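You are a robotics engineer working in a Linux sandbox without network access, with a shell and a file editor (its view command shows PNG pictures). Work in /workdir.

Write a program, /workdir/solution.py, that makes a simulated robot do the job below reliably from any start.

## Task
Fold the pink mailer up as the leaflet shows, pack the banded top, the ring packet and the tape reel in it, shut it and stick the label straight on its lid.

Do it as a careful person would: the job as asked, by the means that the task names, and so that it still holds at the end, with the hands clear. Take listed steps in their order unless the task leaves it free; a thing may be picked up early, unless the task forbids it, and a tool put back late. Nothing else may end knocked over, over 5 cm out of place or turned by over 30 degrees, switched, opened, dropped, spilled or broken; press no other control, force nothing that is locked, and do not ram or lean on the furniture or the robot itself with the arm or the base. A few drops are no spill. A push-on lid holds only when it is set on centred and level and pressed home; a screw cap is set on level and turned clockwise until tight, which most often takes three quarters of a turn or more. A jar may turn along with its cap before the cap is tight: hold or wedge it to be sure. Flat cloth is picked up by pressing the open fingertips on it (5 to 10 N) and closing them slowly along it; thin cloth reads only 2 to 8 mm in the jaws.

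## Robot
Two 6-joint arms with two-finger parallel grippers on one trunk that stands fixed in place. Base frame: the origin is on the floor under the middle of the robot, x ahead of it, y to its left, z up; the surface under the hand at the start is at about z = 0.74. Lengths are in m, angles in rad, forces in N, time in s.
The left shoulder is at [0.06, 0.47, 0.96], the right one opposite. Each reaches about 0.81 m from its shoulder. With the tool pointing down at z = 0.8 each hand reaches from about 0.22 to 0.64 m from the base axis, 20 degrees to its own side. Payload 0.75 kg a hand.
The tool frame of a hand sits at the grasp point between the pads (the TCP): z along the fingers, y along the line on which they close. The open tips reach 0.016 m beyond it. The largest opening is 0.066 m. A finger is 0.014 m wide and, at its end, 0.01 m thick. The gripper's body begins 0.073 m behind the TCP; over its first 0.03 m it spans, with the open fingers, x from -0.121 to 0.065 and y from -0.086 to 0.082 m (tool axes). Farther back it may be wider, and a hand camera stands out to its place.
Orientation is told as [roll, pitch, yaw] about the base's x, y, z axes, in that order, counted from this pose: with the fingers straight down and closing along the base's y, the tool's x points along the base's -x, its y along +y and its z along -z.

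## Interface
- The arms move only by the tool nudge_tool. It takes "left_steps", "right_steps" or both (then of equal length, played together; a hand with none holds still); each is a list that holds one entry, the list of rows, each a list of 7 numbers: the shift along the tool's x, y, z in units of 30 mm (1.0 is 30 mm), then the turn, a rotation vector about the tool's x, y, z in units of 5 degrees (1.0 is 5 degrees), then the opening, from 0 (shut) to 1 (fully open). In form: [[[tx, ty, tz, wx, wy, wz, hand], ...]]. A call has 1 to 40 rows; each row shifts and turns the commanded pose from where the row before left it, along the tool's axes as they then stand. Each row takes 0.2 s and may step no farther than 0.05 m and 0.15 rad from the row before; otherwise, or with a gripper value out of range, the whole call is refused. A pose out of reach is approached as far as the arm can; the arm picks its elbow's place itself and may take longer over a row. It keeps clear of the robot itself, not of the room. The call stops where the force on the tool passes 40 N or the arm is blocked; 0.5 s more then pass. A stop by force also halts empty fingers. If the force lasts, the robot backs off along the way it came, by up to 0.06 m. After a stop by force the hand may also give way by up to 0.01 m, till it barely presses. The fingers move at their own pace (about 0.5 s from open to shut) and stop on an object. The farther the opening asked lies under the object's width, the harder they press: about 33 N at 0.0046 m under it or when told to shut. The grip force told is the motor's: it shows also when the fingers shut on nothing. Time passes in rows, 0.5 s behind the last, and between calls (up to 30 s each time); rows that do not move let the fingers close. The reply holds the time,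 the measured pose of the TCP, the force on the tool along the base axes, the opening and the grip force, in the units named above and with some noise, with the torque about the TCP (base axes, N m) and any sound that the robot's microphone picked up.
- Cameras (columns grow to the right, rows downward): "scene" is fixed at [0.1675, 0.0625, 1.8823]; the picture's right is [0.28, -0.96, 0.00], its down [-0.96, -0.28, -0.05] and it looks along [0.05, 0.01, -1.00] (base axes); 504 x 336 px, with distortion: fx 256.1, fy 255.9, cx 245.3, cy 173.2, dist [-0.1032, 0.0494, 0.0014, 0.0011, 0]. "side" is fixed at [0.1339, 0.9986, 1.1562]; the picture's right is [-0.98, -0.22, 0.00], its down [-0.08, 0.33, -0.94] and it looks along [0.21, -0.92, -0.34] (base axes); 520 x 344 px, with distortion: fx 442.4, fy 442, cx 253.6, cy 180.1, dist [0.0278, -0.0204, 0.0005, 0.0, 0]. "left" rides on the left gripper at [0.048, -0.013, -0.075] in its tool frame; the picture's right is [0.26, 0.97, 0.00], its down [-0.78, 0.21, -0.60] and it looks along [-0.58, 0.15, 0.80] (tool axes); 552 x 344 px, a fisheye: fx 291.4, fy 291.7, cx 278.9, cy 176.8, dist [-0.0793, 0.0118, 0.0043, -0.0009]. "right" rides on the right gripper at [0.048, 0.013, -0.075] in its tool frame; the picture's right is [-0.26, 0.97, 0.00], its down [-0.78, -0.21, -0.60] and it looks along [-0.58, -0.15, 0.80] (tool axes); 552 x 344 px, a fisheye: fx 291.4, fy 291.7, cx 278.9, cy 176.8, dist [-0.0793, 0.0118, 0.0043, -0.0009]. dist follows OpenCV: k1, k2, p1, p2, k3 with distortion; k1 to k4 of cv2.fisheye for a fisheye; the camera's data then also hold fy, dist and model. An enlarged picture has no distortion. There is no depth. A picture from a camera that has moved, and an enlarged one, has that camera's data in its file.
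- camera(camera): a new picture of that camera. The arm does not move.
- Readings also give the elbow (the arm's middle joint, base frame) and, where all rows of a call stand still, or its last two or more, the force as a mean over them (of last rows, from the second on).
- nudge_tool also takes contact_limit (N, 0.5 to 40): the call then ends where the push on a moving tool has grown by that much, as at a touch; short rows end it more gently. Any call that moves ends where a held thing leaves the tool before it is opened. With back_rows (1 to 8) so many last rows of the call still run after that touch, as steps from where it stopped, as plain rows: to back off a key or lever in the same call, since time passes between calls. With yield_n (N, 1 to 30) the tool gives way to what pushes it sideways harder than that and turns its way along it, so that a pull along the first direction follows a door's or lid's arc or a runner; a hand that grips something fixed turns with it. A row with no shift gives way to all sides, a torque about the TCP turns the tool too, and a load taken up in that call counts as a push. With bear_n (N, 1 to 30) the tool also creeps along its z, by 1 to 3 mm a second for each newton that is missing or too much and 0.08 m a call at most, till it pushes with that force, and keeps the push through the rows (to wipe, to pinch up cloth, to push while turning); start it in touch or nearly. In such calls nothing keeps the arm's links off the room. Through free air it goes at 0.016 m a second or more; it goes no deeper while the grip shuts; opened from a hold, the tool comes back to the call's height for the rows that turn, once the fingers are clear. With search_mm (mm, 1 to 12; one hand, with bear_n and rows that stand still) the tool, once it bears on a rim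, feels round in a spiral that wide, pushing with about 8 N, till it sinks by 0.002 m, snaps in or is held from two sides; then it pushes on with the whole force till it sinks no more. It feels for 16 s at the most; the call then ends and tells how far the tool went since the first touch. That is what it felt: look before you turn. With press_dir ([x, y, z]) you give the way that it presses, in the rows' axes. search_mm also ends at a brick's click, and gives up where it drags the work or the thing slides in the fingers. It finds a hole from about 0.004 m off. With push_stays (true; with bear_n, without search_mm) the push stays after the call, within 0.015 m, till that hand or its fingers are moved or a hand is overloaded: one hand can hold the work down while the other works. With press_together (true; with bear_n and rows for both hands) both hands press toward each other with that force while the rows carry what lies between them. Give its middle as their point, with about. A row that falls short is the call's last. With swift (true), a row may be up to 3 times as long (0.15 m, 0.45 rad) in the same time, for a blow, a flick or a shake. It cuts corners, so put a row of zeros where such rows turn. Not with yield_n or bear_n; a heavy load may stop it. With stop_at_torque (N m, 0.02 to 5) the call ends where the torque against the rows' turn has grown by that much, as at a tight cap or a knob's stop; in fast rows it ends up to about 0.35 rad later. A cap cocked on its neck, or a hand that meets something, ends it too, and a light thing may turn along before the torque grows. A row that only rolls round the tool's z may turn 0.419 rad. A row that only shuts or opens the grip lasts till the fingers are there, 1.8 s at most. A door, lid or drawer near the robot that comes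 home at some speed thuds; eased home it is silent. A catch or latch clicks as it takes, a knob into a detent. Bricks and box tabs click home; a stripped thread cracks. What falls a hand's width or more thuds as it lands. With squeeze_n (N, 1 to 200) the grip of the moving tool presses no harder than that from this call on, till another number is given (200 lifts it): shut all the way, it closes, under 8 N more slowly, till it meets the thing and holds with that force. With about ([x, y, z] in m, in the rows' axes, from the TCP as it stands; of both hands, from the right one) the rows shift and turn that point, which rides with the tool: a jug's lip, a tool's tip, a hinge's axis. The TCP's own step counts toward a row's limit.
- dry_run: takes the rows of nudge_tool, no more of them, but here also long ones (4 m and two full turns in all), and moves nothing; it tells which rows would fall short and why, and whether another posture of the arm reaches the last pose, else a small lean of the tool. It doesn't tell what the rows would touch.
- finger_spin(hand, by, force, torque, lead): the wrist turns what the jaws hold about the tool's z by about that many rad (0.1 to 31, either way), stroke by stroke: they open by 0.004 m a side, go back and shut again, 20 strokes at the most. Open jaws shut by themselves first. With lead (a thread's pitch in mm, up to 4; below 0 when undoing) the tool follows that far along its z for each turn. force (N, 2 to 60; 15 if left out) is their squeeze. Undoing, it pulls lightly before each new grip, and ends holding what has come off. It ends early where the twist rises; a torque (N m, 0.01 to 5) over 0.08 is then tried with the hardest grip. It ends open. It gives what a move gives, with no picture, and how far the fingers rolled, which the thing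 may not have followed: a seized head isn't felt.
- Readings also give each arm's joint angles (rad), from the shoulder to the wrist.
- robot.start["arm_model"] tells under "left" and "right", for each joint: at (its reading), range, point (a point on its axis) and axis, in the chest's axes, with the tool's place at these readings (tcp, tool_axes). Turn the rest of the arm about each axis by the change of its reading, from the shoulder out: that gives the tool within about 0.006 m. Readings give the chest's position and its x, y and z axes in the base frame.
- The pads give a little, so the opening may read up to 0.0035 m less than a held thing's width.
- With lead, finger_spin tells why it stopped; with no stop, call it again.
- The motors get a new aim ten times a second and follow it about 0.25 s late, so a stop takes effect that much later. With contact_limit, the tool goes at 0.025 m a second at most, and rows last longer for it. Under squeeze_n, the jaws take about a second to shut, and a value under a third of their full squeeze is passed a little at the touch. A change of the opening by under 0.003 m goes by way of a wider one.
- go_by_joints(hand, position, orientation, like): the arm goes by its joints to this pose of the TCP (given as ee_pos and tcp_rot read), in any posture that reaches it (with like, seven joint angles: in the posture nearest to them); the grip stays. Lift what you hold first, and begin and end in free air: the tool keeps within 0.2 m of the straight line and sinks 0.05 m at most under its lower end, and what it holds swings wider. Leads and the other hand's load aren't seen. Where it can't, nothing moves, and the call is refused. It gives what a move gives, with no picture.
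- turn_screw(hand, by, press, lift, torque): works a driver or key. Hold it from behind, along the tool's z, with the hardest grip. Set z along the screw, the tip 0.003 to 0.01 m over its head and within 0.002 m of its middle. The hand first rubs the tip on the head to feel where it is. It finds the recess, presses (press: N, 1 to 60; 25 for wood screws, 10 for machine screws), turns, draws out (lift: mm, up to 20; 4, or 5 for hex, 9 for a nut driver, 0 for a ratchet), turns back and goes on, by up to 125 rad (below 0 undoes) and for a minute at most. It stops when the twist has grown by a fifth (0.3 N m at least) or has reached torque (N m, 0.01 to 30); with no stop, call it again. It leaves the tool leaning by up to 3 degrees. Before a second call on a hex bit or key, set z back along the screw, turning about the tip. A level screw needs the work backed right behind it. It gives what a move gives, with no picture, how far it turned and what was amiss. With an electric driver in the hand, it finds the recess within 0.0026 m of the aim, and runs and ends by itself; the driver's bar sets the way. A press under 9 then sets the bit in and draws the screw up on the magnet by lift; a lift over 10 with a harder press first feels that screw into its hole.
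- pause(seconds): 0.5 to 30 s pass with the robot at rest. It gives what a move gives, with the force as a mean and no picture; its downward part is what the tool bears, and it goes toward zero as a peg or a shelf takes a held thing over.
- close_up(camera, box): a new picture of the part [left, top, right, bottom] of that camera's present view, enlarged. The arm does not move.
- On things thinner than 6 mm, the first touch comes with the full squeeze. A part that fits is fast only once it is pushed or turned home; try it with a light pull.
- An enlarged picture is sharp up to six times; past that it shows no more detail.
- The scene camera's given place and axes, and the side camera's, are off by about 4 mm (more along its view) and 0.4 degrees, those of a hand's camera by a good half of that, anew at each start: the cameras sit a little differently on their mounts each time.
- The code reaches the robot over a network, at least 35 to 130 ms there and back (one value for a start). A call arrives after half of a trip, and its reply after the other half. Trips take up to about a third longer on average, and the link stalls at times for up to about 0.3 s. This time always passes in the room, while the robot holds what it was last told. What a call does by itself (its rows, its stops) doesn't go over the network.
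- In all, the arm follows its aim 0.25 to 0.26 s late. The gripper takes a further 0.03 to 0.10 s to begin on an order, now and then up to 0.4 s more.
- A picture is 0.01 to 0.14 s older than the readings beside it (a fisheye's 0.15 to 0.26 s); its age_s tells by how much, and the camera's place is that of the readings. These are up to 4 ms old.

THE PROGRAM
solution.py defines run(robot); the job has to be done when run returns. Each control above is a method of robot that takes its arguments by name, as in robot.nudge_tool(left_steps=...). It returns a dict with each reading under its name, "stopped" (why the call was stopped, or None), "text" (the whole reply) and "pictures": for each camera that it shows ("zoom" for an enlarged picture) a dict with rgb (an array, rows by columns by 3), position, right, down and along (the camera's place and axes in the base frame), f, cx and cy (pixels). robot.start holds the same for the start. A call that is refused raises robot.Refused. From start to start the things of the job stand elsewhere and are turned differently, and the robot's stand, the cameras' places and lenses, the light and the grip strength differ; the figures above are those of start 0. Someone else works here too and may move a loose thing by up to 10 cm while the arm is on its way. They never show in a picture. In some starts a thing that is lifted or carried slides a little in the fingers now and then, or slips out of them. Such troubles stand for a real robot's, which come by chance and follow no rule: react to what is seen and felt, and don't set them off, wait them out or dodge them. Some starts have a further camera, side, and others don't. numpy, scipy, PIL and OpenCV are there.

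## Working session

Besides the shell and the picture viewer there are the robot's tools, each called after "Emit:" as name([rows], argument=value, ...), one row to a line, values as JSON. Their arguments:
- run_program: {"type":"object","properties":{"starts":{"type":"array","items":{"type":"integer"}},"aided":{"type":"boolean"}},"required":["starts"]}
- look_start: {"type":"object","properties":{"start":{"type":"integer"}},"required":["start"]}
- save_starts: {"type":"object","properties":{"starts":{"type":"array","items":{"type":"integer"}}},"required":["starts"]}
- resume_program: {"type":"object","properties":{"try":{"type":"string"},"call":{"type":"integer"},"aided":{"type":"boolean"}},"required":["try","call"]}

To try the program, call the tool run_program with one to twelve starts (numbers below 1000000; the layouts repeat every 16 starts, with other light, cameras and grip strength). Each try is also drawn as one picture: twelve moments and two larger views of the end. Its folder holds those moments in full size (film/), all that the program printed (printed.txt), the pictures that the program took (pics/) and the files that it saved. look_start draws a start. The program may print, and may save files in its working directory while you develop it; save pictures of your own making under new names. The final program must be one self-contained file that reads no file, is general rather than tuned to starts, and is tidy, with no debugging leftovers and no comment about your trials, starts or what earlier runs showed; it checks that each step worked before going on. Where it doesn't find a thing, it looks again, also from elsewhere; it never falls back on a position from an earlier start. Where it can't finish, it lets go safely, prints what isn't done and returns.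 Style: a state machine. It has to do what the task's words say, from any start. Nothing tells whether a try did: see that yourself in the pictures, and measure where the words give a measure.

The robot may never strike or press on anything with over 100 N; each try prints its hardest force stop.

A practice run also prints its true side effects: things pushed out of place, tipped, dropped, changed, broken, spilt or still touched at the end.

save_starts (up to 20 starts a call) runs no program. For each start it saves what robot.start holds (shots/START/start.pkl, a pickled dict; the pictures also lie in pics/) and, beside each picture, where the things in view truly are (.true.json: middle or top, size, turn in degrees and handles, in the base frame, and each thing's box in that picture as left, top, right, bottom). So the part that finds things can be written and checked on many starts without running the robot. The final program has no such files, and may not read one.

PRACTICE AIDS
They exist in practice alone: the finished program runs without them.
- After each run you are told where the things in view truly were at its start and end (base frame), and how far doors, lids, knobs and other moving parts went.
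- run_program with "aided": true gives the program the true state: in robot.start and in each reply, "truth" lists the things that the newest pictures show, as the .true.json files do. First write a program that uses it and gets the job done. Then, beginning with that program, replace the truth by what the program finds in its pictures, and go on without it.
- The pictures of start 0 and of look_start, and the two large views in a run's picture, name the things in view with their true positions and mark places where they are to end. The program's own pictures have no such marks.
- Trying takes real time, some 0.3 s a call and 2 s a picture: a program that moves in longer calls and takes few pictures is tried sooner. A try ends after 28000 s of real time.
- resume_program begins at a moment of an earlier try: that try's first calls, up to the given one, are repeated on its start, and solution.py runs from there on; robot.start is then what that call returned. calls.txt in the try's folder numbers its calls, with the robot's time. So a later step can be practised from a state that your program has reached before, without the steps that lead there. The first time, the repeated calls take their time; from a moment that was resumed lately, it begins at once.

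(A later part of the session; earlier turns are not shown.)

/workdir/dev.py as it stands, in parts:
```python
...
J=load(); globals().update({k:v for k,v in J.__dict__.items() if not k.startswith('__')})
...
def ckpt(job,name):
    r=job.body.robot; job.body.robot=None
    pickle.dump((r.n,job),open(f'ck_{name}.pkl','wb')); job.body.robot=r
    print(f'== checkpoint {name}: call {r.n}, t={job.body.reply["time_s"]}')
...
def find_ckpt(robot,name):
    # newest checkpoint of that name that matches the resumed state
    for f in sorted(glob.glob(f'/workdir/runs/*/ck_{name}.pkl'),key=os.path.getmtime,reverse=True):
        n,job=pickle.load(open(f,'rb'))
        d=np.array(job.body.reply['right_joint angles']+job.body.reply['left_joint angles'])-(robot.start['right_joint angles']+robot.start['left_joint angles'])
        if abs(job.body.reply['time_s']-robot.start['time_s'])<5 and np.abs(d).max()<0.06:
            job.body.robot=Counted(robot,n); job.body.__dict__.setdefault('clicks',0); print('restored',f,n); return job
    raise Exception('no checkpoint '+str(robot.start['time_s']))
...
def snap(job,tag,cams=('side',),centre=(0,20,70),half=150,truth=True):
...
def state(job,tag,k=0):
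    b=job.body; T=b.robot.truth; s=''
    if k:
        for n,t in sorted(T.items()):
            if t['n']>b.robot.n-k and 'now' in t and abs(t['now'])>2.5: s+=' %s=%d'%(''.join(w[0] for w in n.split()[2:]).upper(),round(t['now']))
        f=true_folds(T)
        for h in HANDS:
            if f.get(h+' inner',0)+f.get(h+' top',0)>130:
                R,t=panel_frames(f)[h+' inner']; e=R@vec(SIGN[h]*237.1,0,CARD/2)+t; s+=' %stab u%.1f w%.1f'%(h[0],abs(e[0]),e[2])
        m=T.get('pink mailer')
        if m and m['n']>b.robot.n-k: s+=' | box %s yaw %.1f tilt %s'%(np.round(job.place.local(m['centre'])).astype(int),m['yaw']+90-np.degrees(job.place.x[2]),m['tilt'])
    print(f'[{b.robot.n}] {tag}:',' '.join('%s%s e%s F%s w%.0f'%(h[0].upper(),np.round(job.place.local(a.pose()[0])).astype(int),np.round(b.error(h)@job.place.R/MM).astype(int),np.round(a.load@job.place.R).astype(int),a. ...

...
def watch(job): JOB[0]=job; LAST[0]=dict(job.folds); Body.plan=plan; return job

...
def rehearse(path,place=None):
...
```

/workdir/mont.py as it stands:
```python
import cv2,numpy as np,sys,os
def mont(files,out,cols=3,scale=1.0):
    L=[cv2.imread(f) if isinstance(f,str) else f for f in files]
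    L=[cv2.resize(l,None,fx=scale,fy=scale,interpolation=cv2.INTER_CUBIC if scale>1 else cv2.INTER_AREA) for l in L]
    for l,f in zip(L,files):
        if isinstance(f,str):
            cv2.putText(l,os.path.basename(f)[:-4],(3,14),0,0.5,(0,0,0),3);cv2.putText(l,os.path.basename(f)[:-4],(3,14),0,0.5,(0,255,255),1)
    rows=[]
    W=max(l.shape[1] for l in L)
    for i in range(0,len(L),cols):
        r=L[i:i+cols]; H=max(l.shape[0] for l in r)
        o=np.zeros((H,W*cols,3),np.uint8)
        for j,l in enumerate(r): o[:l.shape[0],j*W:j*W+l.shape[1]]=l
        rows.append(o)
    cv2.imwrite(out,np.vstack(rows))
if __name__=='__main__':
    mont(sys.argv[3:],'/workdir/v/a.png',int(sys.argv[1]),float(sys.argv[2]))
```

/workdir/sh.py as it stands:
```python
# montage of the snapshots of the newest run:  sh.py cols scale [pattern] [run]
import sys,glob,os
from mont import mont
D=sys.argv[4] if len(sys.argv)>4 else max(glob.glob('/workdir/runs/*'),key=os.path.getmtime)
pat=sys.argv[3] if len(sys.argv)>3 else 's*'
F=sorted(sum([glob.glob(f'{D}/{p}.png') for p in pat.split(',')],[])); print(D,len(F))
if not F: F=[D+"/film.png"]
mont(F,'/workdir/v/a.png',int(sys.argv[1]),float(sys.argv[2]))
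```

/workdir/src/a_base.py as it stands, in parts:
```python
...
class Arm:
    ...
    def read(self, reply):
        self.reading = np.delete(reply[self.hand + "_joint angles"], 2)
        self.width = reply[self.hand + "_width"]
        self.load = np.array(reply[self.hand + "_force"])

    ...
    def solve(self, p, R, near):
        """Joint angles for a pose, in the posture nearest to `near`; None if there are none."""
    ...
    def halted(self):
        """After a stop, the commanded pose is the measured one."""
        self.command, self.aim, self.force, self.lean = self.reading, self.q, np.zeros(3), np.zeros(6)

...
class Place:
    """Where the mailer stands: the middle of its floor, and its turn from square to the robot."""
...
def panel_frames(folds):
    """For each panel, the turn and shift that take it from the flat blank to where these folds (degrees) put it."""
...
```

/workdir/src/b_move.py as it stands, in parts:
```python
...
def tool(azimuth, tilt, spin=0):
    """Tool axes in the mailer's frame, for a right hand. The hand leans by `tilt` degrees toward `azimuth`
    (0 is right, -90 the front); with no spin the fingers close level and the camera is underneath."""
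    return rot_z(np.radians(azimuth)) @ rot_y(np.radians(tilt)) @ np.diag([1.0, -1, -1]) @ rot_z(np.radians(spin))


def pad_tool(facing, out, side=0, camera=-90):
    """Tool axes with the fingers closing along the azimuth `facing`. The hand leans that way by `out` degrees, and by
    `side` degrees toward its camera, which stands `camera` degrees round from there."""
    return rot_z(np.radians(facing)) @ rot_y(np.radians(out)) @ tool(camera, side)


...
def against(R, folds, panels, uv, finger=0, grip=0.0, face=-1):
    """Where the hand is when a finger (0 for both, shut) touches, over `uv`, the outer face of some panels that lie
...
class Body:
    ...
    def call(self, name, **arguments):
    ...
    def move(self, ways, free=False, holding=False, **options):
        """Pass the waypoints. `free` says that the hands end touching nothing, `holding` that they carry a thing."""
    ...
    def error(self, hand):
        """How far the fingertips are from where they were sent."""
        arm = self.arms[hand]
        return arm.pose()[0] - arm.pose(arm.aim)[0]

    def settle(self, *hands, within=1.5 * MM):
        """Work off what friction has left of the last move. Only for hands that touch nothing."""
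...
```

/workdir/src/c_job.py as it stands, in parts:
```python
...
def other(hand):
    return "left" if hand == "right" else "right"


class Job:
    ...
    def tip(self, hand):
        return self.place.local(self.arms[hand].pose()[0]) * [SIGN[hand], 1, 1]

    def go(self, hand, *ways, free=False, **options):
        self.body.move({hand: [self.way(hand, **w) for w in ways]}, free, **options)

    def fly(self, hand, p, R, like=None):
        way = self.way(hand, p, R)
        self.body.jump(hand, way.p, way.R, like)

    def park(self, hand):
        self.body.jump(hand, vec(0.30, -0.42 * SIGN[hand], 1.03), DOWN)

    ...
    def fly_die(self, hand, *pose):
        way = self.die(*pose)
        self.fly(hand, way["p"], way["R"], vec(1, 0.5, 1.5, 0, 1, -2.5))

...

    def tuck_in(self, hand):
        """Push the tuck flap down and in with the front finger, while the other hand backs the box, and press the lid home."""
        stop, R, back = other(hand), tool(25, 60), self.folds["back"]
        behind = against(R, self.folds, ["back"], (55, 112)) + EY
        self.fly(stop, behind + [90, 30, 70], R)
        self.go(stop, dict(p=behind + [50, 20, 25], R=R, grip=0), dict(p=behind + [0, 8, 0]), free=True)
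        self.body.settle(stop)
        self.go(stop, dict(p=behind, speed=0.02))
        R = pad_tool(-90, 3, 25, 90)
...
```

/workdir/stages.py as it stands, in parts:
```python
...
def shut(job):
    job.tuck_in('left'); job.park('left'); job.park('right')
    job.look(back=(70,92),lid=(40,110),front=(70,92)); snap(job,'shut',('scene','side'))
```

Emit:
resume_program(try="071_start5", call=292, aided=true)

```text
start 5: the program ran to its end; ended at 713 s after 69 calls; force stops 0; side effects: none; picture: runs/075_start5/film.png
truly, at the start (base frame, m): pink mailer middle [0.334, 0.048, 0.741], turned -101.0 degrees; banded top middle [0.447, 0.372, 0.757], turned -83.0 degrees; pink mailer inside top [0.338, 0.047, 0.743], turned -101.0 degrees; ring packet middle [0.372, 0.389, 0.757], turned -95.0 degrees; tape reel middle [0.304, 0.341, 0.757], turned -87.0 degrees; label middle [0.325, -0.325, 0.815], turned -90.0 degrees; small green board middle [0.378, 0.369, 0.744], turned -87.0 degrees; pink mailer left inner wall middle [0.373, 0.243, 0.741], turned to 0.0 degrees (shut 90.0, open 0.0); pink mailer left wall top middle [0.365, 0.205, 0.741], turned to 0.0 degrees (shut 90.0, open 0.0); pink mailer right outer wall middle [0.31, -0.07, 0.741], turned to -0.0 degrees (shut 90.0, open 0.0); pink mailer right front ear middle [0.232, -0.035, 0.741], turned to -0.0 degrees (shut 90.0, open 0.0); pink mailer right wall top middle [0.302, -0.109, 0.741], turned to 0.0 degrees (shut 90.0, open 0.0); pink mailer front wall middle [0.25, 0.065, 0.741], turned to -0.0 degrees (shut 90.0, open 0.0); pink mailer left outer wall middle [0.357, 0.166, 0.741], turned to -0.0 degrees (shut 90.0, open 0.0); pink mailer right back ear middle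 [0.396, -0.068, 0.741], turned to 0.0 degrees (shut 90.0, open 0.0); pink mailer right inner wall middle [0.295, -0.147, 0.741], turned to 0.0 degrees (shut 90.0, open 0.0)
truly, at the end (base frame, m): pink mailer middle [0.336, 0.074, 0.741], turned -86.0 degrees; banded top middle [0.348, 0.074, 0.751], turned -86.0 degrees; ring packet middle [0.345, 0.072, 0.768], turned -176.0 degrees; tape reel middle [0.342, 0.075, 0.784], turned -113.0 degrees; label middle [0.325, -0.325, 0.815], turned -90.0 degrees; label feeder middle [0.365, -0.325, 0.777], turned -90.0 degrees; small green board middle [0.377, 0.369, 0.744], turned -87.0 degrees; pink mailer left lid wing middle [0.33, 0.141, 0.833], turned to 101.9 degrees (shut 90.0, open 0.0); pink mailer left wall top middle [0.331, 0.154, 0.815], turned to 85.0 degrees (shut 90.0, open 0.0); pink mailer left outer wall middle [0.33, 0.158, 0.778], turned to 89.6 degrees (shut 90.0, open 0.0); pink mailer left front ear middle [0.298, 0.152, 0.779], turned to 89.5 degrees (shut 90.0, open 0.0); pink mailer left inner wall middle [0.331, 0.151, 0.779], turned to 94.4 degrees (shut 90.0, open 0.0); pink mailer left back ear middle [0.357, 0.156, 0.776], turned to 89.4 degrees (shut 90.0, open 0.0); pink mailer tuck flap middle [0.292, 0.071, 0.88], turned to 63.8 degrees (shut 90.0, open 0.0); skirt on a hanger middle [0.548, -0.725, 1.092], turned -178.0 degrees; pink mailer lid middle [0.354, 0.076, 0.851], turned to 38.5 degrees (shut 90.0, open 0.0)
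truly, parts that move: pink mailer left inner wall turns from 90 (shut) to 0 (open) degrees: 0 at the start, 0 to 99.9 on the way, 94.4 at the end; pink mailer left wall top turns from 90 (shut) to 0 (open) degrees: 0 at the start, 0 to 85.1 on the way, 85 at the end; pink mailer right outer wall turns from 90 (shut) to 0 (open) degrees: -0 at the start, -0 to 90.4 on the way, 89.7 at the end; pink mailer right front ear turns from 90 (shut) to 0 (open) degrees: -0 at the start, -0 to 90.6 on the way, 89.4 at the end; pink mailer right wall top turns from 90 (shut) to 0 (open) degrees: 0 at the start, 0 to 80.3 on the way, 79.4 at the end; pink mailer front wall turns from 90 (shut) to 0 (open) degrees: -0 at the start, -0 to 81.5 on the way, 81.5 at the end; pink mailer left outer wall turns from 90 (shut) to 0 (open) degrees: -0 at the start, -0 to 90 on the way, 89.6 at the end; pink mailer right back ear turns from 90 (shut) to 0 (open) degrees: 0 at the start, 0 to 91.2 on the way, 89.4 at the end
restored /workdir/runs/071_start5/ck_packed.pkl 292
  look [-0.7  0.8  0.2] 250 {'back': '82.4+-0.1'}
[305] 01 tuck: R[ 54 77 204] e[-1 1 -2] F[ 4 -6 3] w2  FW=81 LBE=89 LFE=90 LIW=96 LOW=90 LWT=83 ltab u75.7 w1.1 | box [-6 -7  1] yaw 0.8 tilt 0
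[307] 02 rolled: R[ 54 2 148] e[-1 3 1] F[ 1 -3 5] w2  LBE=89 LFE=89 LIW=95 LLW=-6 LOW=90 LWT=84 L=21 RWT=80 TF=104 ltab u75.7 w1.0 | box [-5 -7  1] yaw -0.2 tilt 0
  look [-0.8 -0.7 -0.5] 218 {'back': '81.0+-0.5', 'lid': '9.8+-1.0', 'tuck': '51.8+-2.3'}
[309] tuck: R[175 30 190] e[ 1 0 -1] F[-3 6 -7] w33  BW=82 FW=81 LBE=89 LFE=90 LIW=95 LOW=90 LWT=84 L=8 ltab u75.7 w1.0 | box [-6 -6  1] yaw 0.3 tilt 0
[314] 03 wing: R[ 59 65 130] e[5 7 0] F[ 6 -4 4] w4  LBE=90 LFE=90 LIW=94 LOW=90 LWT=85 L=5 RLW=172 RWT=80 TF=52 ltab u75.6 w0.9 | box [-7 -5  3] yaw 1.3 tilt 1
  look [ 0.1 -0.2 -0.4] 318 {'back': '83.1+-0.5', 'lid': '3.5+-0.9', 'tuck': '158.1+-24.6'}
[331] 04 wing: L[-56 62 130] e[-2 3 0] F[-3 -4 3] w5  LLW=172 LWT=85 L=5 RBE=91 RFE=91 RIW=99 RLW=102 ROW=90 RWT=80 TF=52 ltab u75.6 w0.9 rtab u75.7 w1.4 | box [-5 -6  4] yaw 1.4 tilt 2
  look [-0.1  0.3 -0.1] 321 {'back': '80.7+-5.1', 'lid': '7.9+-8.8', 'tuck': '47.7+-5.6', 'front': '81.9+-0.3'}
[339] 05 wings:   LBE=89 LFE=89 LIW=94 LLW=102 LOW=90 LWT=85 TF=52 ltab u75.8 w0.9 rtab u75.6 w1.5 | box [-6 -6  1] yaw 1.4 tilt 0
== checkpoint wings: call 339, t=679.2
[350] 06 entry: L[ 57 4 119] e[ 3 -3 0] F[1 0 5] w66 R[55 72 64] e[ 0 -1 2] F[-4 8 -5] w0  BW=87 FW=82 L=33 RBE=89 RFE=89 RIW=100 RLW=102 ROW=90 RWT=80 TF=105 ltab u75.8 w0.9 rtab u75.6 w1.5 | box [-5 -1  1] yaw 4.4 tilt 0
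[352] 07 in: L[57 4 96] e[ 3 7 13] F[-2 1 16] w66 R[55 72 64] e[0 0 2] F[-5 7 -4] w0  BW=91 FW=82 L=45 RBE=89 RFE=89 RIW=100 RLW=102 ROW=90 RWT=79 TF=114 ltab u75.8 w0.9 rtab u75.7 w1.5 | box [-5 -1  2] yaw 5.4 tilt 0
[354] 08 pressed: L[ 46 -28 83] e[1 8 4] F[ 5 4 10] w66 R[55 73 65] e[0 0 4] F[-4 5 -4] w0  BW=91 FW=82 L=71 RBE=89 RFE=89 RIW=100 RLW=102 ROW=90 RWT=79 TF=103 ltab u75.8 w0.9 rtab u75.7 w1.5 | box [-16 -25   1] yaw 4.4 tilt 0
  look [-22.1  19.9   2.8] 153 {'back': '141.3+-13.0', 'lid': '103.9+-5.2', 'front': '82.2+-2.5'}
[361] 09 shut:   LBE=89 LFE=90 LIW=94 LLW=102 LOW=90 LWT=85 TF=64 ltab u75.6 w0.9 rtab u75.7 w1.5 | box [-4 -3  1] yaw 1.6 tilt 0
== checkpoint shut: call 361, t=712.4
```

```bash
cd /workdir; python3 sh.py 3 0.8
```

```text
/workdir/runs/075_start5 11
```

View /workdir/v/a.png

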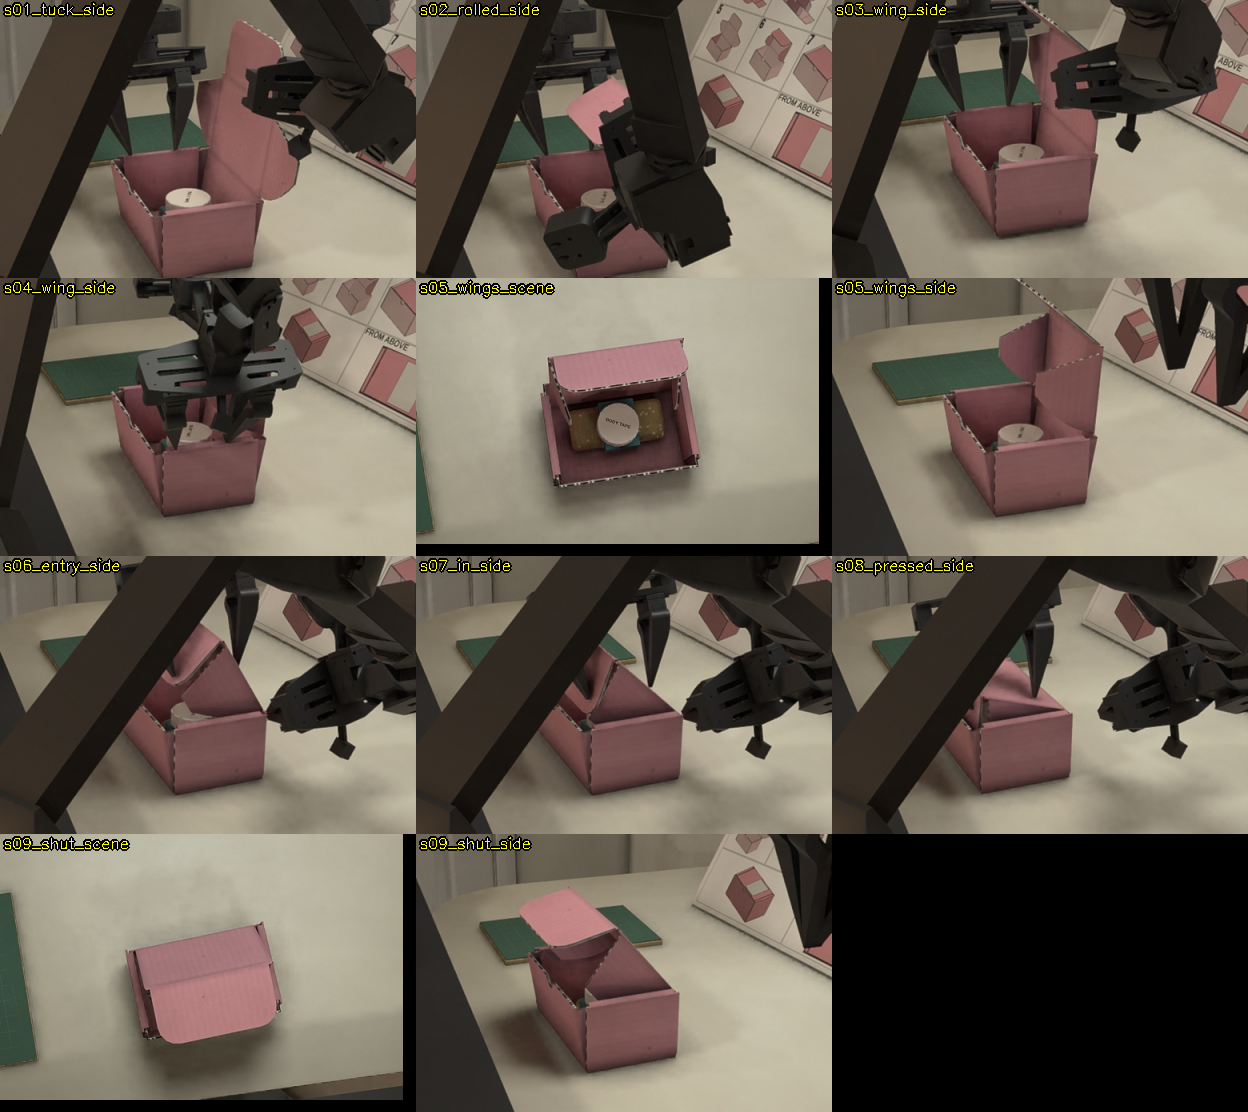

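```bash
cd /workdir; python3 sh.py 2 1.4 's06*,s07*,s08*,s05*side'; tail -22 runs/075_start5/log.txt
```

```text
/workdir/runs/075_start5 4
330 nudge_tool t=666.9 l p[429 128 869] F[-4  3  3] w4.7 r p[346 -28 833] F[-1 -3 20] w52.5
332 nudge_tool t=670.0 l p[420 262 911] F[ 8 -2 -4] w36.5 r p[345 -27 833] F[ 0  1 19] w52.5
333 nudge_tool t=671.5 l p[419 262 911] F[ 6 -2 -4] w36.5 r p[346 -26 834] F[-1 -2  6] w52.5
334 nudge_tool t=673.9 l p[419 262 911] F[ 6 -2 -5] w36.5 r p[346 -27 927] F[ 1  1 -5] w52.3
335 go_by_joints t=677.6 l p[ 289  430 1041] F[ 0  0 -4] w36.5 r p[346 -26 929] F[ 1  2 -4] w52.3
336 go_by_joints t=679.2 l p[ 289  430 1042] F[ 0 -1 -5] w36.5 r p[ 304 -414 1048] F[5 2 2] w52.3
340 go_by_joints t=682.2 l p[ 290  430 1042] F[ 2  0 -4] w36.5 r p[ 464 -102  886] F[-10  -4   3] w52.3
341 nudge_tool t=684.6 l p[ 290  430 1043] F[ 0  0 -2] w36.5 r p[441  -8 808] F[-8 -6  4] w0.1
342 nudge_tool t=685.4 l p[ 290  430 1043] F[ 0 -1 -3] w36.5 r p[441  -9 808] F[11  8 -7] w0.1
343 nudge_tool t=686.1 l p[ 290  430 1043] F[ 1  0 -2] w36.5 r p[442 -10 809] F[ 9  6 -6] w0.1
344 nudge_tool t=687.1 l p[ 290  430 1043] F[ 1 -1 -2] w36.5 r p[433 -12 809] F[13  7 -7] w0.1
345 go_by_joints t=688.9 l p[ 429   48 1001] F[-8  8 -2] w36.5 r p[433 -11 810] F[11  6 -6] w0.1
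346 nudge_tool t=691.3 l p[439  13 953] F[-8 10 -3] w66.0 r p[433 -11 810] F[10  6 -6] w0.1
347 nudge_tool t=692.0 l p[440  13 954] F[-8  9 -3] w66.0 r p[433 -11 811] F[10  5 -5] w0.1
348 nudge_tool t=692.8 l p[439  14 955] F[-8  8 -2] w66.0 r p[433 -11 811] F[ 9  6 -5] w0.1
349 nudge_tool t=697.1 l p[362  12 868] F[ 0 -1  5] w66.0 r p[433 -11 812] F[ 8  4 -5] w0.1
351 nudge_tool t=699.0 l p[358  12 844] F[ 1  2 16] w66.0 r p[433 -11 812] F[ 7  5 -4] w0.1
353 nudge_tool t=702.6 l p[328  22 833] F[ 4 -5 10] w66.0 r p[433 -11 813] F[ 5  4 -4] w0.1
355 nudge_tool t=705.9 l p[316 188 922] F[ 5 -6  0] w66.0 r p[433 -11 814] F[ 5  2 -3] w0.1
356 nudge_tool t=708.2 l p[315 189 921] F[ 5 -5 -2] w66.0 r p[ 464 -102  879] F[11  5 -4] w0.1
357 go_by_joints t=710.0 l p[ 290  428 1041] F[ 0  1 -5] w66.0 r p[ 464 -102  879] F[ 7  4 -4] w0.1
358 go_by_joints t=712.4 l p[ 290  429 1041] F[ 0  0 -4] w66.0 r p[ 305 -414 1048] F[6 2 2] w0.1
```

View /workdir/v/a.png

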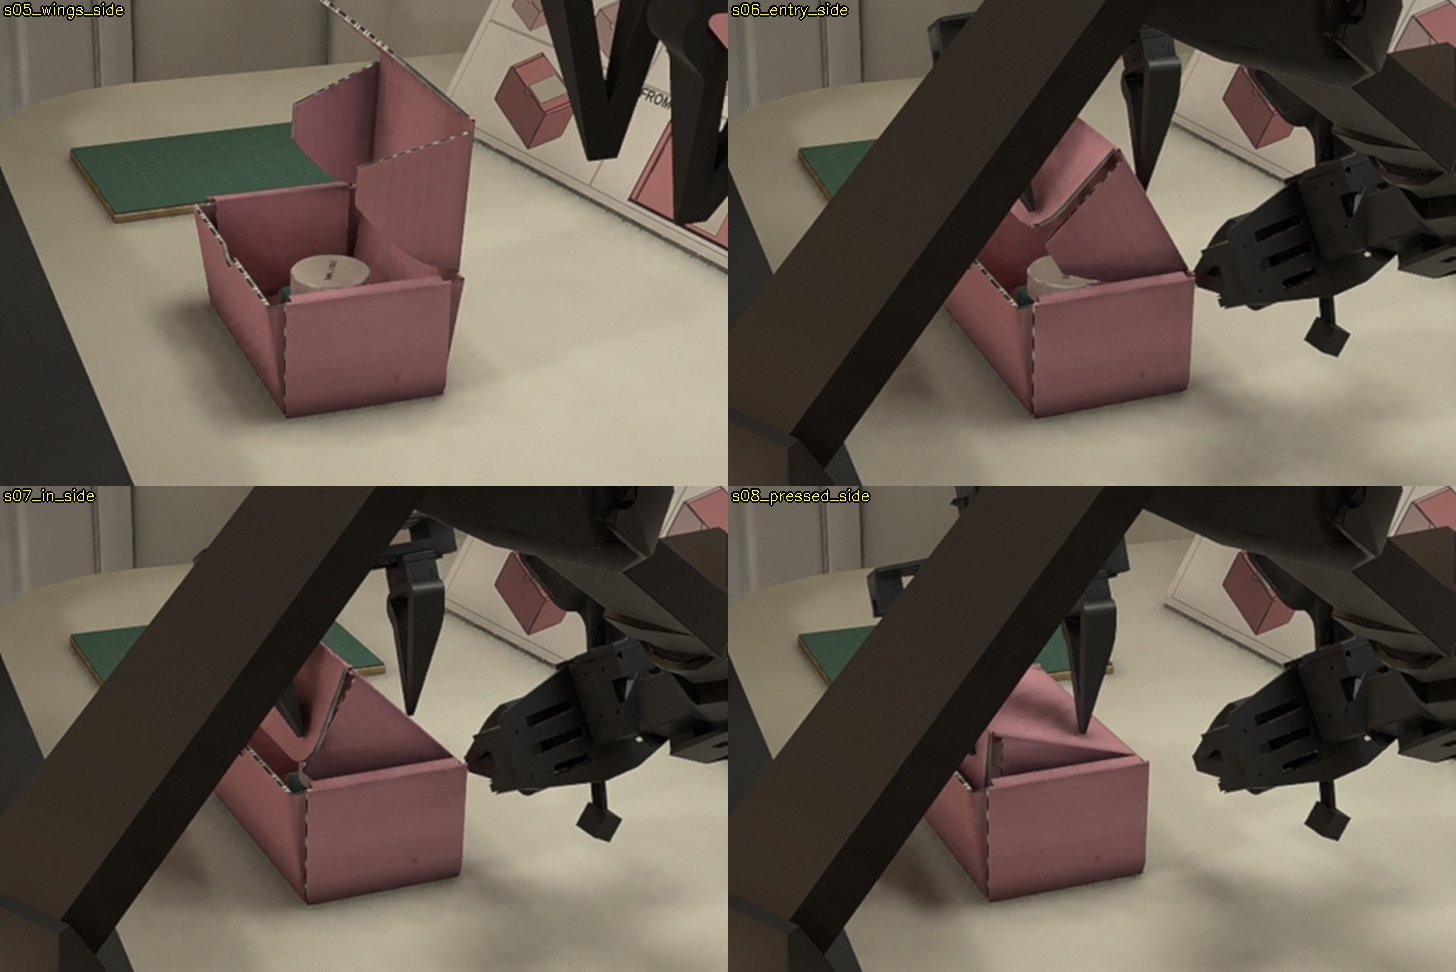

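```bash
cd /workdir; python3 - <<'E'
s=open('src/c_job.py').read()
i=s.index('    def tuck_in(self, hand):')
s=s[:i]+'''    def astride(self, lid, tuck, lean=10, panels=("tuck", "lid")):
        """The hand over the ridge between lid and tuck flap: its front fingertip on the flap, its rear one on the lid."""
        R, grip = pad_tool(-90, lean, 25, 90), 0.72
        frames = panel_frames({"back": 85, "lid": lid + 5, "tuck": tuck})
        front = -R[:, 1] * np.sign(R[1, 1])

        def touch(panel, finger):
            axes, shift = frames[panel]
            corners = [finger * (33 * grip + y) * front + x * R[:, 0] for x in (-7, 7) for y in (0, 10)]
            return axes[:, 2], axes[:, 2] @ shift - max(corners @ axes[:, 2])

        def along(panel, finger, v):
            axes, shift = frames[panel]
            return axes[:, 1], v + axes[:, 1] @ (shift - finger * 33 * grip * front)

        conditions = [touch("lid", -1), along("lid", -1, 172)] if lid > 68 else \\
            [touch("tuck", 1), along("tuck", 1, 260) if lid < 35 else touch("lid", -1)]
        return dict(p=np.linalg.solve(*zip((EX, -45), *conditions)), R=R, grip=grip, speed=0.04)

    def tuck_in(self, hand):
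        """Steer the tuck flap in behind the front wall while the other hand backs the box, and press the lid home."""
        stop, R = other(hand), tool(25, 60)
        behind = against(R, self.folds, ["back"], (55, 79)) + EY
        self.fly(stop, behind + [90, 30, 90], R)
        self.go(stop, dict(p=behind + [50, 20, 25], R=R, grip=0), dict(p=behind + [0, 8, 0]), free=True)
        self.body.settle(stop)
        self.go(stop, dict(p=behind, speed=0.02))
        lid, tuck = self.folds["lid"] + self.folds["back"] - 90, self.folds["tuck"]
        first = self.astride(lid, tuck)
        self.fly(hand, first["p"] + [30, 0, 45], first["R"])
        self.go(hand, dict(first, p=first["p"] + 12 * EZ), free=True)
        self.body.settle(hand)
        path = [(12, 70), (19, 80), (26, 90), (33, 99), (41, 105), (48, 107), (55, 107), (62, 104)]
        self.folds.update(lid=38, tuck=99)
        self.go(hand, first, *[self.astride(*a) for a in path if a[0] > lid and a[0] < 35])
        snap(self, "33")
        self.folds.update(lid=53, tuck=107)
        self.go(hand, *[self.astride(*a) for a in path if 35 < a[0] < 50])
        snap(self, "48")
        self.folds.update(lid=67, tuck=104)
        self.go(hand, *[self.astride(*a) for a in path if 50 < a[0]])
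        snap(self, "62")
        self.folds.update(lid=95, tuck=85)
        self.go(hand, self.astride(72, 0, 4), self.astride(82, 0, -2), self.astride(90, 0, -4), dict(force=-6 * EZ), dict(rows=5))
        snap(self, "pressed")
        self.go(hand, dict(force=0 * EZ), dict(p=self.tip(hand) + [20, 0, 60]), dict(p=vec(120, -36, 170), speed=0.12), free=True)
        self.go(stop, dict(p=behind + [0, 10, 0]), dict(p=behind + [90, 30, 90]), free=True)
'''
s=s.replace(', panels=("tuck", "lid")):','):')
open('src/c_job.py','w').write(s)
E
cat > r.py <<'E'
from stages import *
import stages
for pl in (Place(0.36,0.05,0),Place(0.36,0,0),Place(0.36,0.1,0)):
    job=rehearse('runs/075_start5/ck_wings.pkl',pl); stages.snap=J.snap=stages.state=lambda *a,**k:print(a[1])
    job.nocheck=pl.x[1]!=0.05; shut(job)
for a in [(0,50),(12, 70), (19, 80), (26, 90), (33, 99), (41, 105), (48, 107), (55, 107), (62, 104),(72,0,4),(82,0,-2),(90,0,-4)]: print(a,job.astride(*a)['p'])
E
python3 r.py
cat > solution.py <<'E'
import sys; sys.path.insert(0,'/workdir')
from stages import *
def run(robot):
    job=watch(find_ckpt(robot,'wings')); job.nocheck=1
    shut(job); ckpt(job,'shut')
E
```

```text
  [2] right q [ 0.58  1.09  1.07  1.19  1.18 -2.05] reach 0.548
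  [6] near: l:fing-tuck=-1 l:fing-lid=2
33
  [7] near: l:fing-lid=-1 l:fing-tuck=1
48
62
  [9] near: l:fing-lid=2
pressed
shut
33
48
62
pressed
shut
  [2] right q [ 0.65  1.21  0.82  1.16  1.17 -1.89] reach 0.577
  [3] right q [ 0.66  1.18  0.88  1.18  1.15 -1.92] reach 0.571
33
48
62
pressedTraceback (most recent call last):
  File "/workdir/r.py", line 5, in <module>
    job.nocheck=pl.x[1]!=0.05; shut(job)
                               ~~~~^^^^^
  File "/workdir/stages.py", line 60, in shut
    job.tuck_in('left'); job.park('left'); job.park('right')
    ~~~~~~~~~~~^^^^^^^^
  File "/workdir/src/c_job.py", line 632, in tuck_in
    self.go(stop, dict(p=behind + [0, 10, 0]), dict(p=behind + [90, 30, 90]), free=True)
    ~~~~~~~^^^^^^^^^^^^^^^^^^^^^^^^^^^^^^^^^^^^^^^^^^^^^^^^^^^^^^^^^^^^^^^^^^^^^^^^^^^^^
  File "/workdir/src/c_job.py", line 33, in go
    self.body.move({hand: [self.way(hand, **w) for w in ways]}, free, **options)
    ~~~~~~~~~~~~~~^^^^^^^^^^^^^^^^^^^^^^^^^^^^^^^^^^^^^^^^^^^^^^^^^^^^^^^^^^^^^^
  File "/workdir/src/b_move.py", line 128, in move
    steps = self.plan(ways)
  File "/workdir/dev.py", line 73, in plan
    steps=_plan(self,ways); job=JOB[0]
  File "/workdir/src/b_move.py", line 109, in plan
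    raise Trouble("a hand cannot follow its path")
job.Trouble: a hand cannot follow its path
```

```bash
cd /workdir; sed -i 's/behind + \[90, 30, 90\]/behind + [100, 10, 70]/g; s/behind + \[50, 20, 25\]/behind + [50, 12, 15]/' src/c_job.py; python3 r.py | tail -22
```

```text
  [2] right q [ 0.58  1.09  1.07  1.19  1.18 -2.05] reach 0.548
  [6] near: l:fing-tuck=-1 l:fing-lid=2
33
  [7] near: l:fing-lid=-1 l:fing-tuck=1
48
62
  [9] near: l:fing-lid=2
pressed
shut
33
48
62
pressed
shut
  [2] right q [ 0.65  1.21  0.82  1.16  1.17 -1.89] reach 0.577
  [3] right q [ 0.66  1.18  0.88  1.18  1.15 -1.92] reach 0.571
33
48
62
pressedTraceback (most recent call last):
  File "/workdir/r.py", line 5, in <module>
    job.nocheck=pl.x[1]!=0.05; shut(job)
                               ~~~~^^^^^
  File "/workdir/stages.py", line 60, in shut
    job.tuck_in('left'); job.park('left'); job.park('right')
    ~~~~~~~~~~~^^^^^^^^
  File "/workdir/src/c_job.py", line 632, in tuck_in
    self.go(stop, dict(p=behind + [0, 10, 0]), dict(p=behind + [100, 10, 70]), free=True)
    ~~~~~~~^^^^^^^^^^^^^^^^^^^^^^^^^^^^^^^^^^^^^^^^^^^^^^^^^^^^^^^^^^^^^^^^^^^^^^^^^^^^^^
  File "/workdir/src/c_job.py", line 33, in go
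    self.body.move({hand: [self.way(hand, **w) for w in ways]}, free, **options)
    ~~~~~~~~~~~~~~^^^^^^^^^^^^^^^^^^^^^^^^^^^^^^^^^^^^^^^^^^^^^^^^^^^^^^^^^^^^^^
  File "/workdir/src/b_move.py", line 128, in move
    steps = self.plan(ways)
  File "/workdir/dev.py", line 73, in plan
    steps=_plan(self,ways); job=JOB[0]
  File "/workdir/src/b_move.py", line 109, in plan
    raise Trouble("a hand cannot follow its path")
job.Trouble: a hand cannot follow its path
```

Emit:
resume_program(try="075_start5", call=339, aided=true)

```text
start 5: the program ran to its end; ended at 707 s after 23 calls; force stops 0; side effects: none; picture: runs/076_start5/film.png
truly, at the start (base frame, m): pink mailer middle [0.334, 0.048, 0.741], turned -101.0 degrees; banded top middle [0.447, 0.372, 0.757], turned -83.0 degrees; pink mailer inside top [0.338, 0.047, 0.743], turned -101.0 degrees; ring packet middle [0.372, 0.389, 0.757], turned -95.0 degrees; tape reel middle [0.304, 0.341, 0.757], turned -87.0 degrees; label middle [0.325, -0.325, 0.815], turned -90.0 degrees; small green board middle [0.378, 0.369, 0.744], turned -87.0 degrees; pink mailer left inner wall middle [0.373, 0.243, 0.741], turned to 0.0 degrees (shut 90.0, open 0.0); pink mailer left wall top middle [0.365, 0.205, 0.741], turned to 0.0 degrees (shut 90.0, open 0.0); pink mailer right outer wall middle [0.31, -0.07, 0.741], turned to -0.0 degrees (shut 90.0, open 0.0); pink mailer right front ear middle [0.232, -0.035, 0.741], turned to -0.0 degrees (shut 90.0, open 0.0); pink mailer right wall top middle [0.302, -0.109, 0.741], turned to 0.0 degrees (shut 90.0, open 0.0); pink mailer front wall middle [0.25, 0.065, 0.741], turned to -0.0 degrees (shut 90.0, open 0.0); pink mailer left outer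 wall middle [0.357, 0.166, 0.741], turned to -0.0 degrees (shut 90.0, open 0.0); pink mailer right back ear middle [0.396, -0.068, 0.741], turned to 0.0 degrees (shut 90.0, open 0.0); pink mailer right inner wall middle [0.295, -0.147, 0.741], turned to 0.0 degrees (shut 90.0, open 0.0)
truly, at the end (base frame, m): pink mailer middle [0.352, 0.05, 0.741], turned -91.0 degrees; banded top middle [0.365, 0.048, 0.751], turned -91.0 degrees; pink mailer inside top [0.356, 0.05, 0.743], turned -91.0 degrees; ring packet middle [0.361, 0.047, 0.768], turned 179.0 degrees; tape reel middle [0.36, 0.049, 0.784], turned -118.0 degrees; label middle [0.325, -0.325, 0.815], turned -90.0 degrees; label feeder middle [0.365, -0.325, 0.777], turned -90.0 degrees; small green board middle [0.377, 0.369, 0.744], turned -87.0 degrees; pink mailer left wall top middle [0.354, 0.131, 0.815], turned to 85.0 degrees (shut 90.0, open 0.0); pink mailer left lid wing middle [0.358, 0.118, 0.815], turned to 97.7 degrees (shut 90.0, open 0.0); pink mailer left front ear middle [0.321, 0.131, 0.779], turned to 89.3 degrees (shut 90.0, open 0.0); pink mailer left outer wall middle [0.354, 0.134, 0.778], turned to 89.6 degrees (shut 90.0, open 0.0); skirt on a hanger middle [0.548, -0.725, 1.092], turned -178.0 degrees; pink mailer left inner wall middle [0.353, 0.127, 0.78], turned to 94.4 degrees (shut 90.0, open 0.0); pink mailer left back ear middle [0.385, 0.13, 0.779], turned to 89.4 degrees (shut 90.0, open 0.0); pink mailer tuck flap middle [0.313, 0.051, 0.834], turned to 91.6 degrees (shut 90.0, open 0.0)
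truly, parts that move: pink mailer left inner wall turns from 90 (shut) to 0 (open) degrees: 0 at the start, 0 to 99.9 on the way, 94.4 at the end; pink mailer left wall top turns from 90 (shut) to 0 (open) degrees: 0 at the start, 0 to 85.1 on the way, 85 at the end; pink mailer right outer wall turns from 90 (shut) to 0 (open) degrees: -0 at the start, -0 to 90.5 on the way, 89.6 at the end; pink mailer right front ear turns from 90 (shut) to 0 (open) degrees: -0 at the start, -0 to 90.9 on the way, 89.4 at the end; pink mailer right wall top turns from 90 (shut) to 0 (open) degrees: 0 at the start, 0 to 79.7 on the way, 79.5 at the end; pink mailer front wall turns from 90 (shut) to 0 (open) degrees: -0 at the start, -0 to 81.5 on the way, 81.5 at the end; pink mailer left outer wall turns from 90 (shut) to 0 (open) degrees: -0 at the start, -0 to 90 on the way, 89.6 at the end; pink mailer right back ear turns from 90 (shut) to 0 (open) degrees: 0 at the start, 0 to 90.9 on the way, 89.4 at the end
restored /workdir/runs/075_start5/ck_wings.pkl 339
[348] 01 33: L[ 44 -7 133] e[-1 0 1] F[1 1 7] w48 R[55 68 31] e[0 0 2] F[-5 7 -6] w0  BW=82 LLW=98 L=38 RBE=89 RFE=89 RIW=100 RLW=102 ROW=90 RWT=80 TF=104 rtab u75.7 w1.5 | box [ -4 -16   1] yaw -2.6 tilt 0
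[350] 02 48: L[ 47 -10 113] e[ 2 -1 1] F[0 1 6] w50 R[55 68 31] e[0 0 2] F[-4 7 -6] w0  BW=82 FW=81 L=51 RBE=89 RFE=89 RIW=100 RLW=102 ROW=90 RWT=80 TF=108 rtab u75.7 w1.5 | box [ -3 -13   1] yaw -1.6 tilt 0
  [351] STOP stopped in row 1 (left hand): the held thing left the tool; the commanded pose is now the measured one
[353] 03 62: L[ 48 -11 110] e[ 3 3 11] F[0 1 6] w48 R[55 67 30] e[0 0 2] F[ 1 -1 2] w0  BW=82 FW=81 L=54 RBE=89 RFE=89 RIW=100 RLW=102 ROW=90 RWT=80 TF=110 rtab u75.6 w1.5 | box [ -2 -12   1] yaw -1.6 tilt 0
[355] 04 pressed: L[ 52 -17 93] e[ 7 1 12] F[-2 -3 7] w49 R[55 68 31] e[0 0 2] F[ 2 -1 0] w0  BW=83 FW=82 L=79 RBE=89 RFE=89 RIW=100 RLW=102 ROW=90 RWT=80 TF=92 rtab u75.6 w1.5 | box [  0 -11   1] yaw -0.6 tilt 0
  look [-3.8 -5.6 -1.9] 313 {'back': '83.3+-0.3', 'lid': '37.3+-1.6', 'front': '81.8+-0.3'}
[362] 05 shut:   LBE=89 LFE=89 LIW=94 LLW=98 LOW=90 LWT=85 TF=92 ltab u75.6 w0.9 rtab u75.6 w1.5 | box [-5 -6  1] yaw 1.2 tilt 0
== checkpoint shut: call 362, t=706.7
```

```bash
cd /workdir; python3 sh.py 3 0.9; tail -14 runs/076_start5/log.txt; tail -16 runs/076_start5/calls.txt | cut -c1-250
```

```text
/workdir/runs/076_start5 6
342 nudge_tool t=680.5 l p[ 289  430 1043] F[ 0 -1 -3] w37.2 r p[435  -9 776] F[ 9  7 -6] w0.5
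343 nudge_tool t=681.2 l p[ 289  430 1043] F[ 0  0 -2] w37.2 r p[437 -11 777] F[11  7 -7] w0.5
344 nudge_tool t=682.2 l p[ 290  430 1043] F[ 0 -1 -3] w37.2 r p[428 -11 777] F[11  6 -8] w0.5
345 go_by_joints t=683.8 l p[ 412   56 1008] F[-6  7 -1] w37.2 r p[428 -11 777] F[ 9  7 -6] w0.5
346 nudge_tool t=685.8 l p[415  24 972] F[-6  8 -1] w47.8 r p[428 -11 777] F[ 9  6 -6] w0.5
347 nudge_tool t=689.9 l p[349  26 882] F[ 0 -1  7] w47.8 r p[428 -11 778] F[ 7  5 -6] w0.5
349 nudge_tool t=691.9 l p[345  22 861] F[1 0 6] w50.5 r p[428 -11 779] F[ 7  4 -6] w0.5
351 nudge_tool t=692.7 l p[345  22 861] F[ 0 -1  3] w51.0 r p[428 -11 778] F[-2 -1  1] w0.5
352 nudge_tool t=693.6 l p[344  21 857] F[1 0 6] w47.9 r p[428 -11 778] F[-1 -1  2] w0.5
354 nudge_tool t=696.6 l p[340  17 842] F[-3  2  7] w48.7 r p[428 -11 779] F[-1 -2  0] w0.5
356 nudge_tool t=700.1 l p[320 188 926] F[ 6 -5 -2] w46.9 r p[428 -11 779] F[-1 -1  0] w0.5
357 nudge_tool t=702.4 l p[320 189 926] F[ 6 -5 -1] w46.9 r p[ 442 -114  836] F[ 9  5 -5] w0.5
358 go_by_joints t=704.2 l p[ 290  429 1040] F[ 2 -1 -4] w46.9 r p[ 441 -114  837] F[ 8  4 -6] w0.5
359 go_by_joints t=706.7 l p[ 290  429 1041] F[ 1  0 -4] w46.9 r p[ 304 -414 1048] F[6 2 1] w0.5
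347 689.9 s nudge_tool
348 690.0 s close_up
349 691.9 s nudge_tool
350 691.9 s close_up
351 692.7 s nudge_tool
352 693.6 s nudge_tool
353 693.6 s close_up
354 696.6 s nudge_tool
355 696.7 s close_up
356 700.1 s nudge_tool
357 702.4 s nudge_tool
358 704.2 s go_by_joints
359 706.7 s go_by_joints
360 706.7 s close_up
361 707.2 s close_up
362 707.2 s close_up
```

View /workdir/v/a.png

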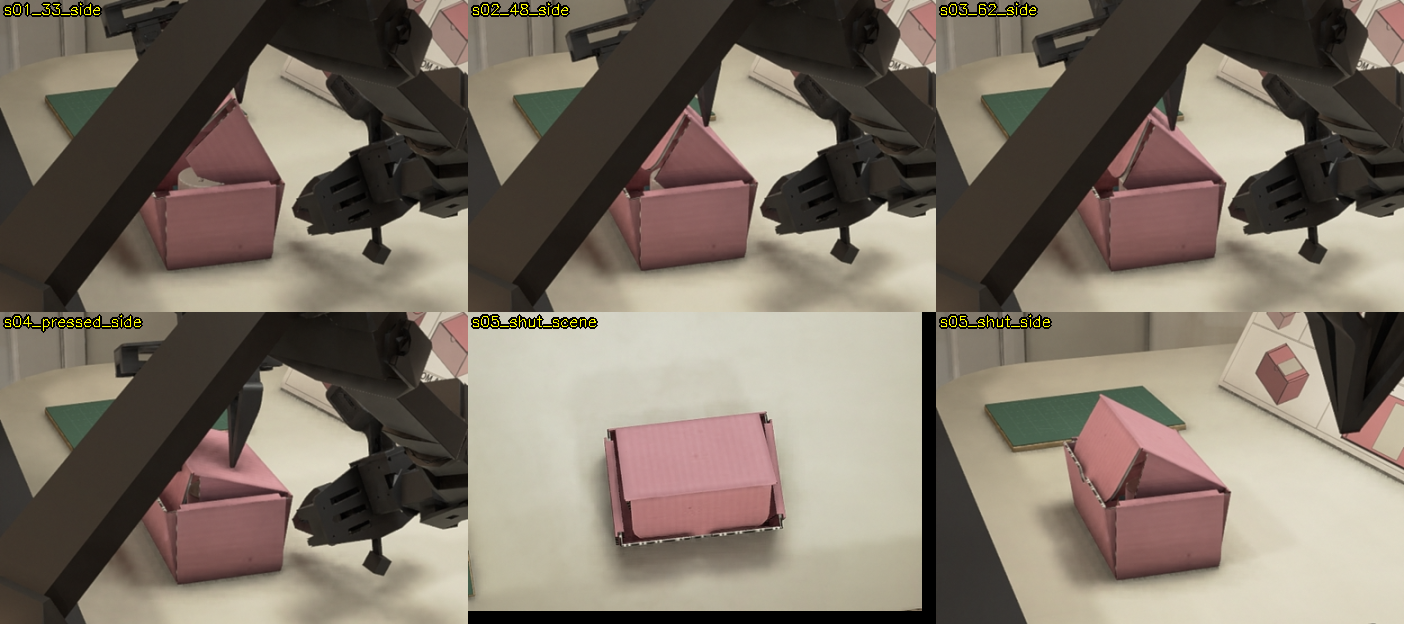

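```bash
cd /workdir; cat > solution.py <<'E'
import sys; sys.path.insert(0,'/workdir')
from stages import *
def run(robot):
    job=watch(find_ckpt(robot,'wings')); job.nocheck=1; b=job.body
    def rep(t): print(t,' '.join('%s e%s F%s'%(h[0],np.round(b.error(h)/MM,1),np.round(b.arms[h].load)) for h in HANDS))
    def to(z,hands=HANDS,**k): b.move({h:[Way(vec(0.33,-0.25*SIGN[h],z),DOWN)] for h in hands},**k)
    to(0.95); rep('start'); to(0.92); rep('down'); to(0.95); rep('up'); to(0.92); rep('down')
    try: to(0.96,['left'],contact_limit=0.5)
    except Stopped as e: print(e)
    print(b.reply['text'][:600])
    b.arms['right'].halted()
    rep('stopped'); b.call('pause',seconds=2); rep('pause')
    for z in (0.915,0.91,0.90,0.88,0.92,0.95,0.92,0.95,0.92): to(z); rep('to %.3f'%z)
    # a stop by closing on the wall and pulling off
    job.park('right'); job.fly_die('left',96,170,0,0.5)
    job.go('left',job.die(96,100,0,0.5),free=True); rep('over')
E
```

```text
(no output)
```

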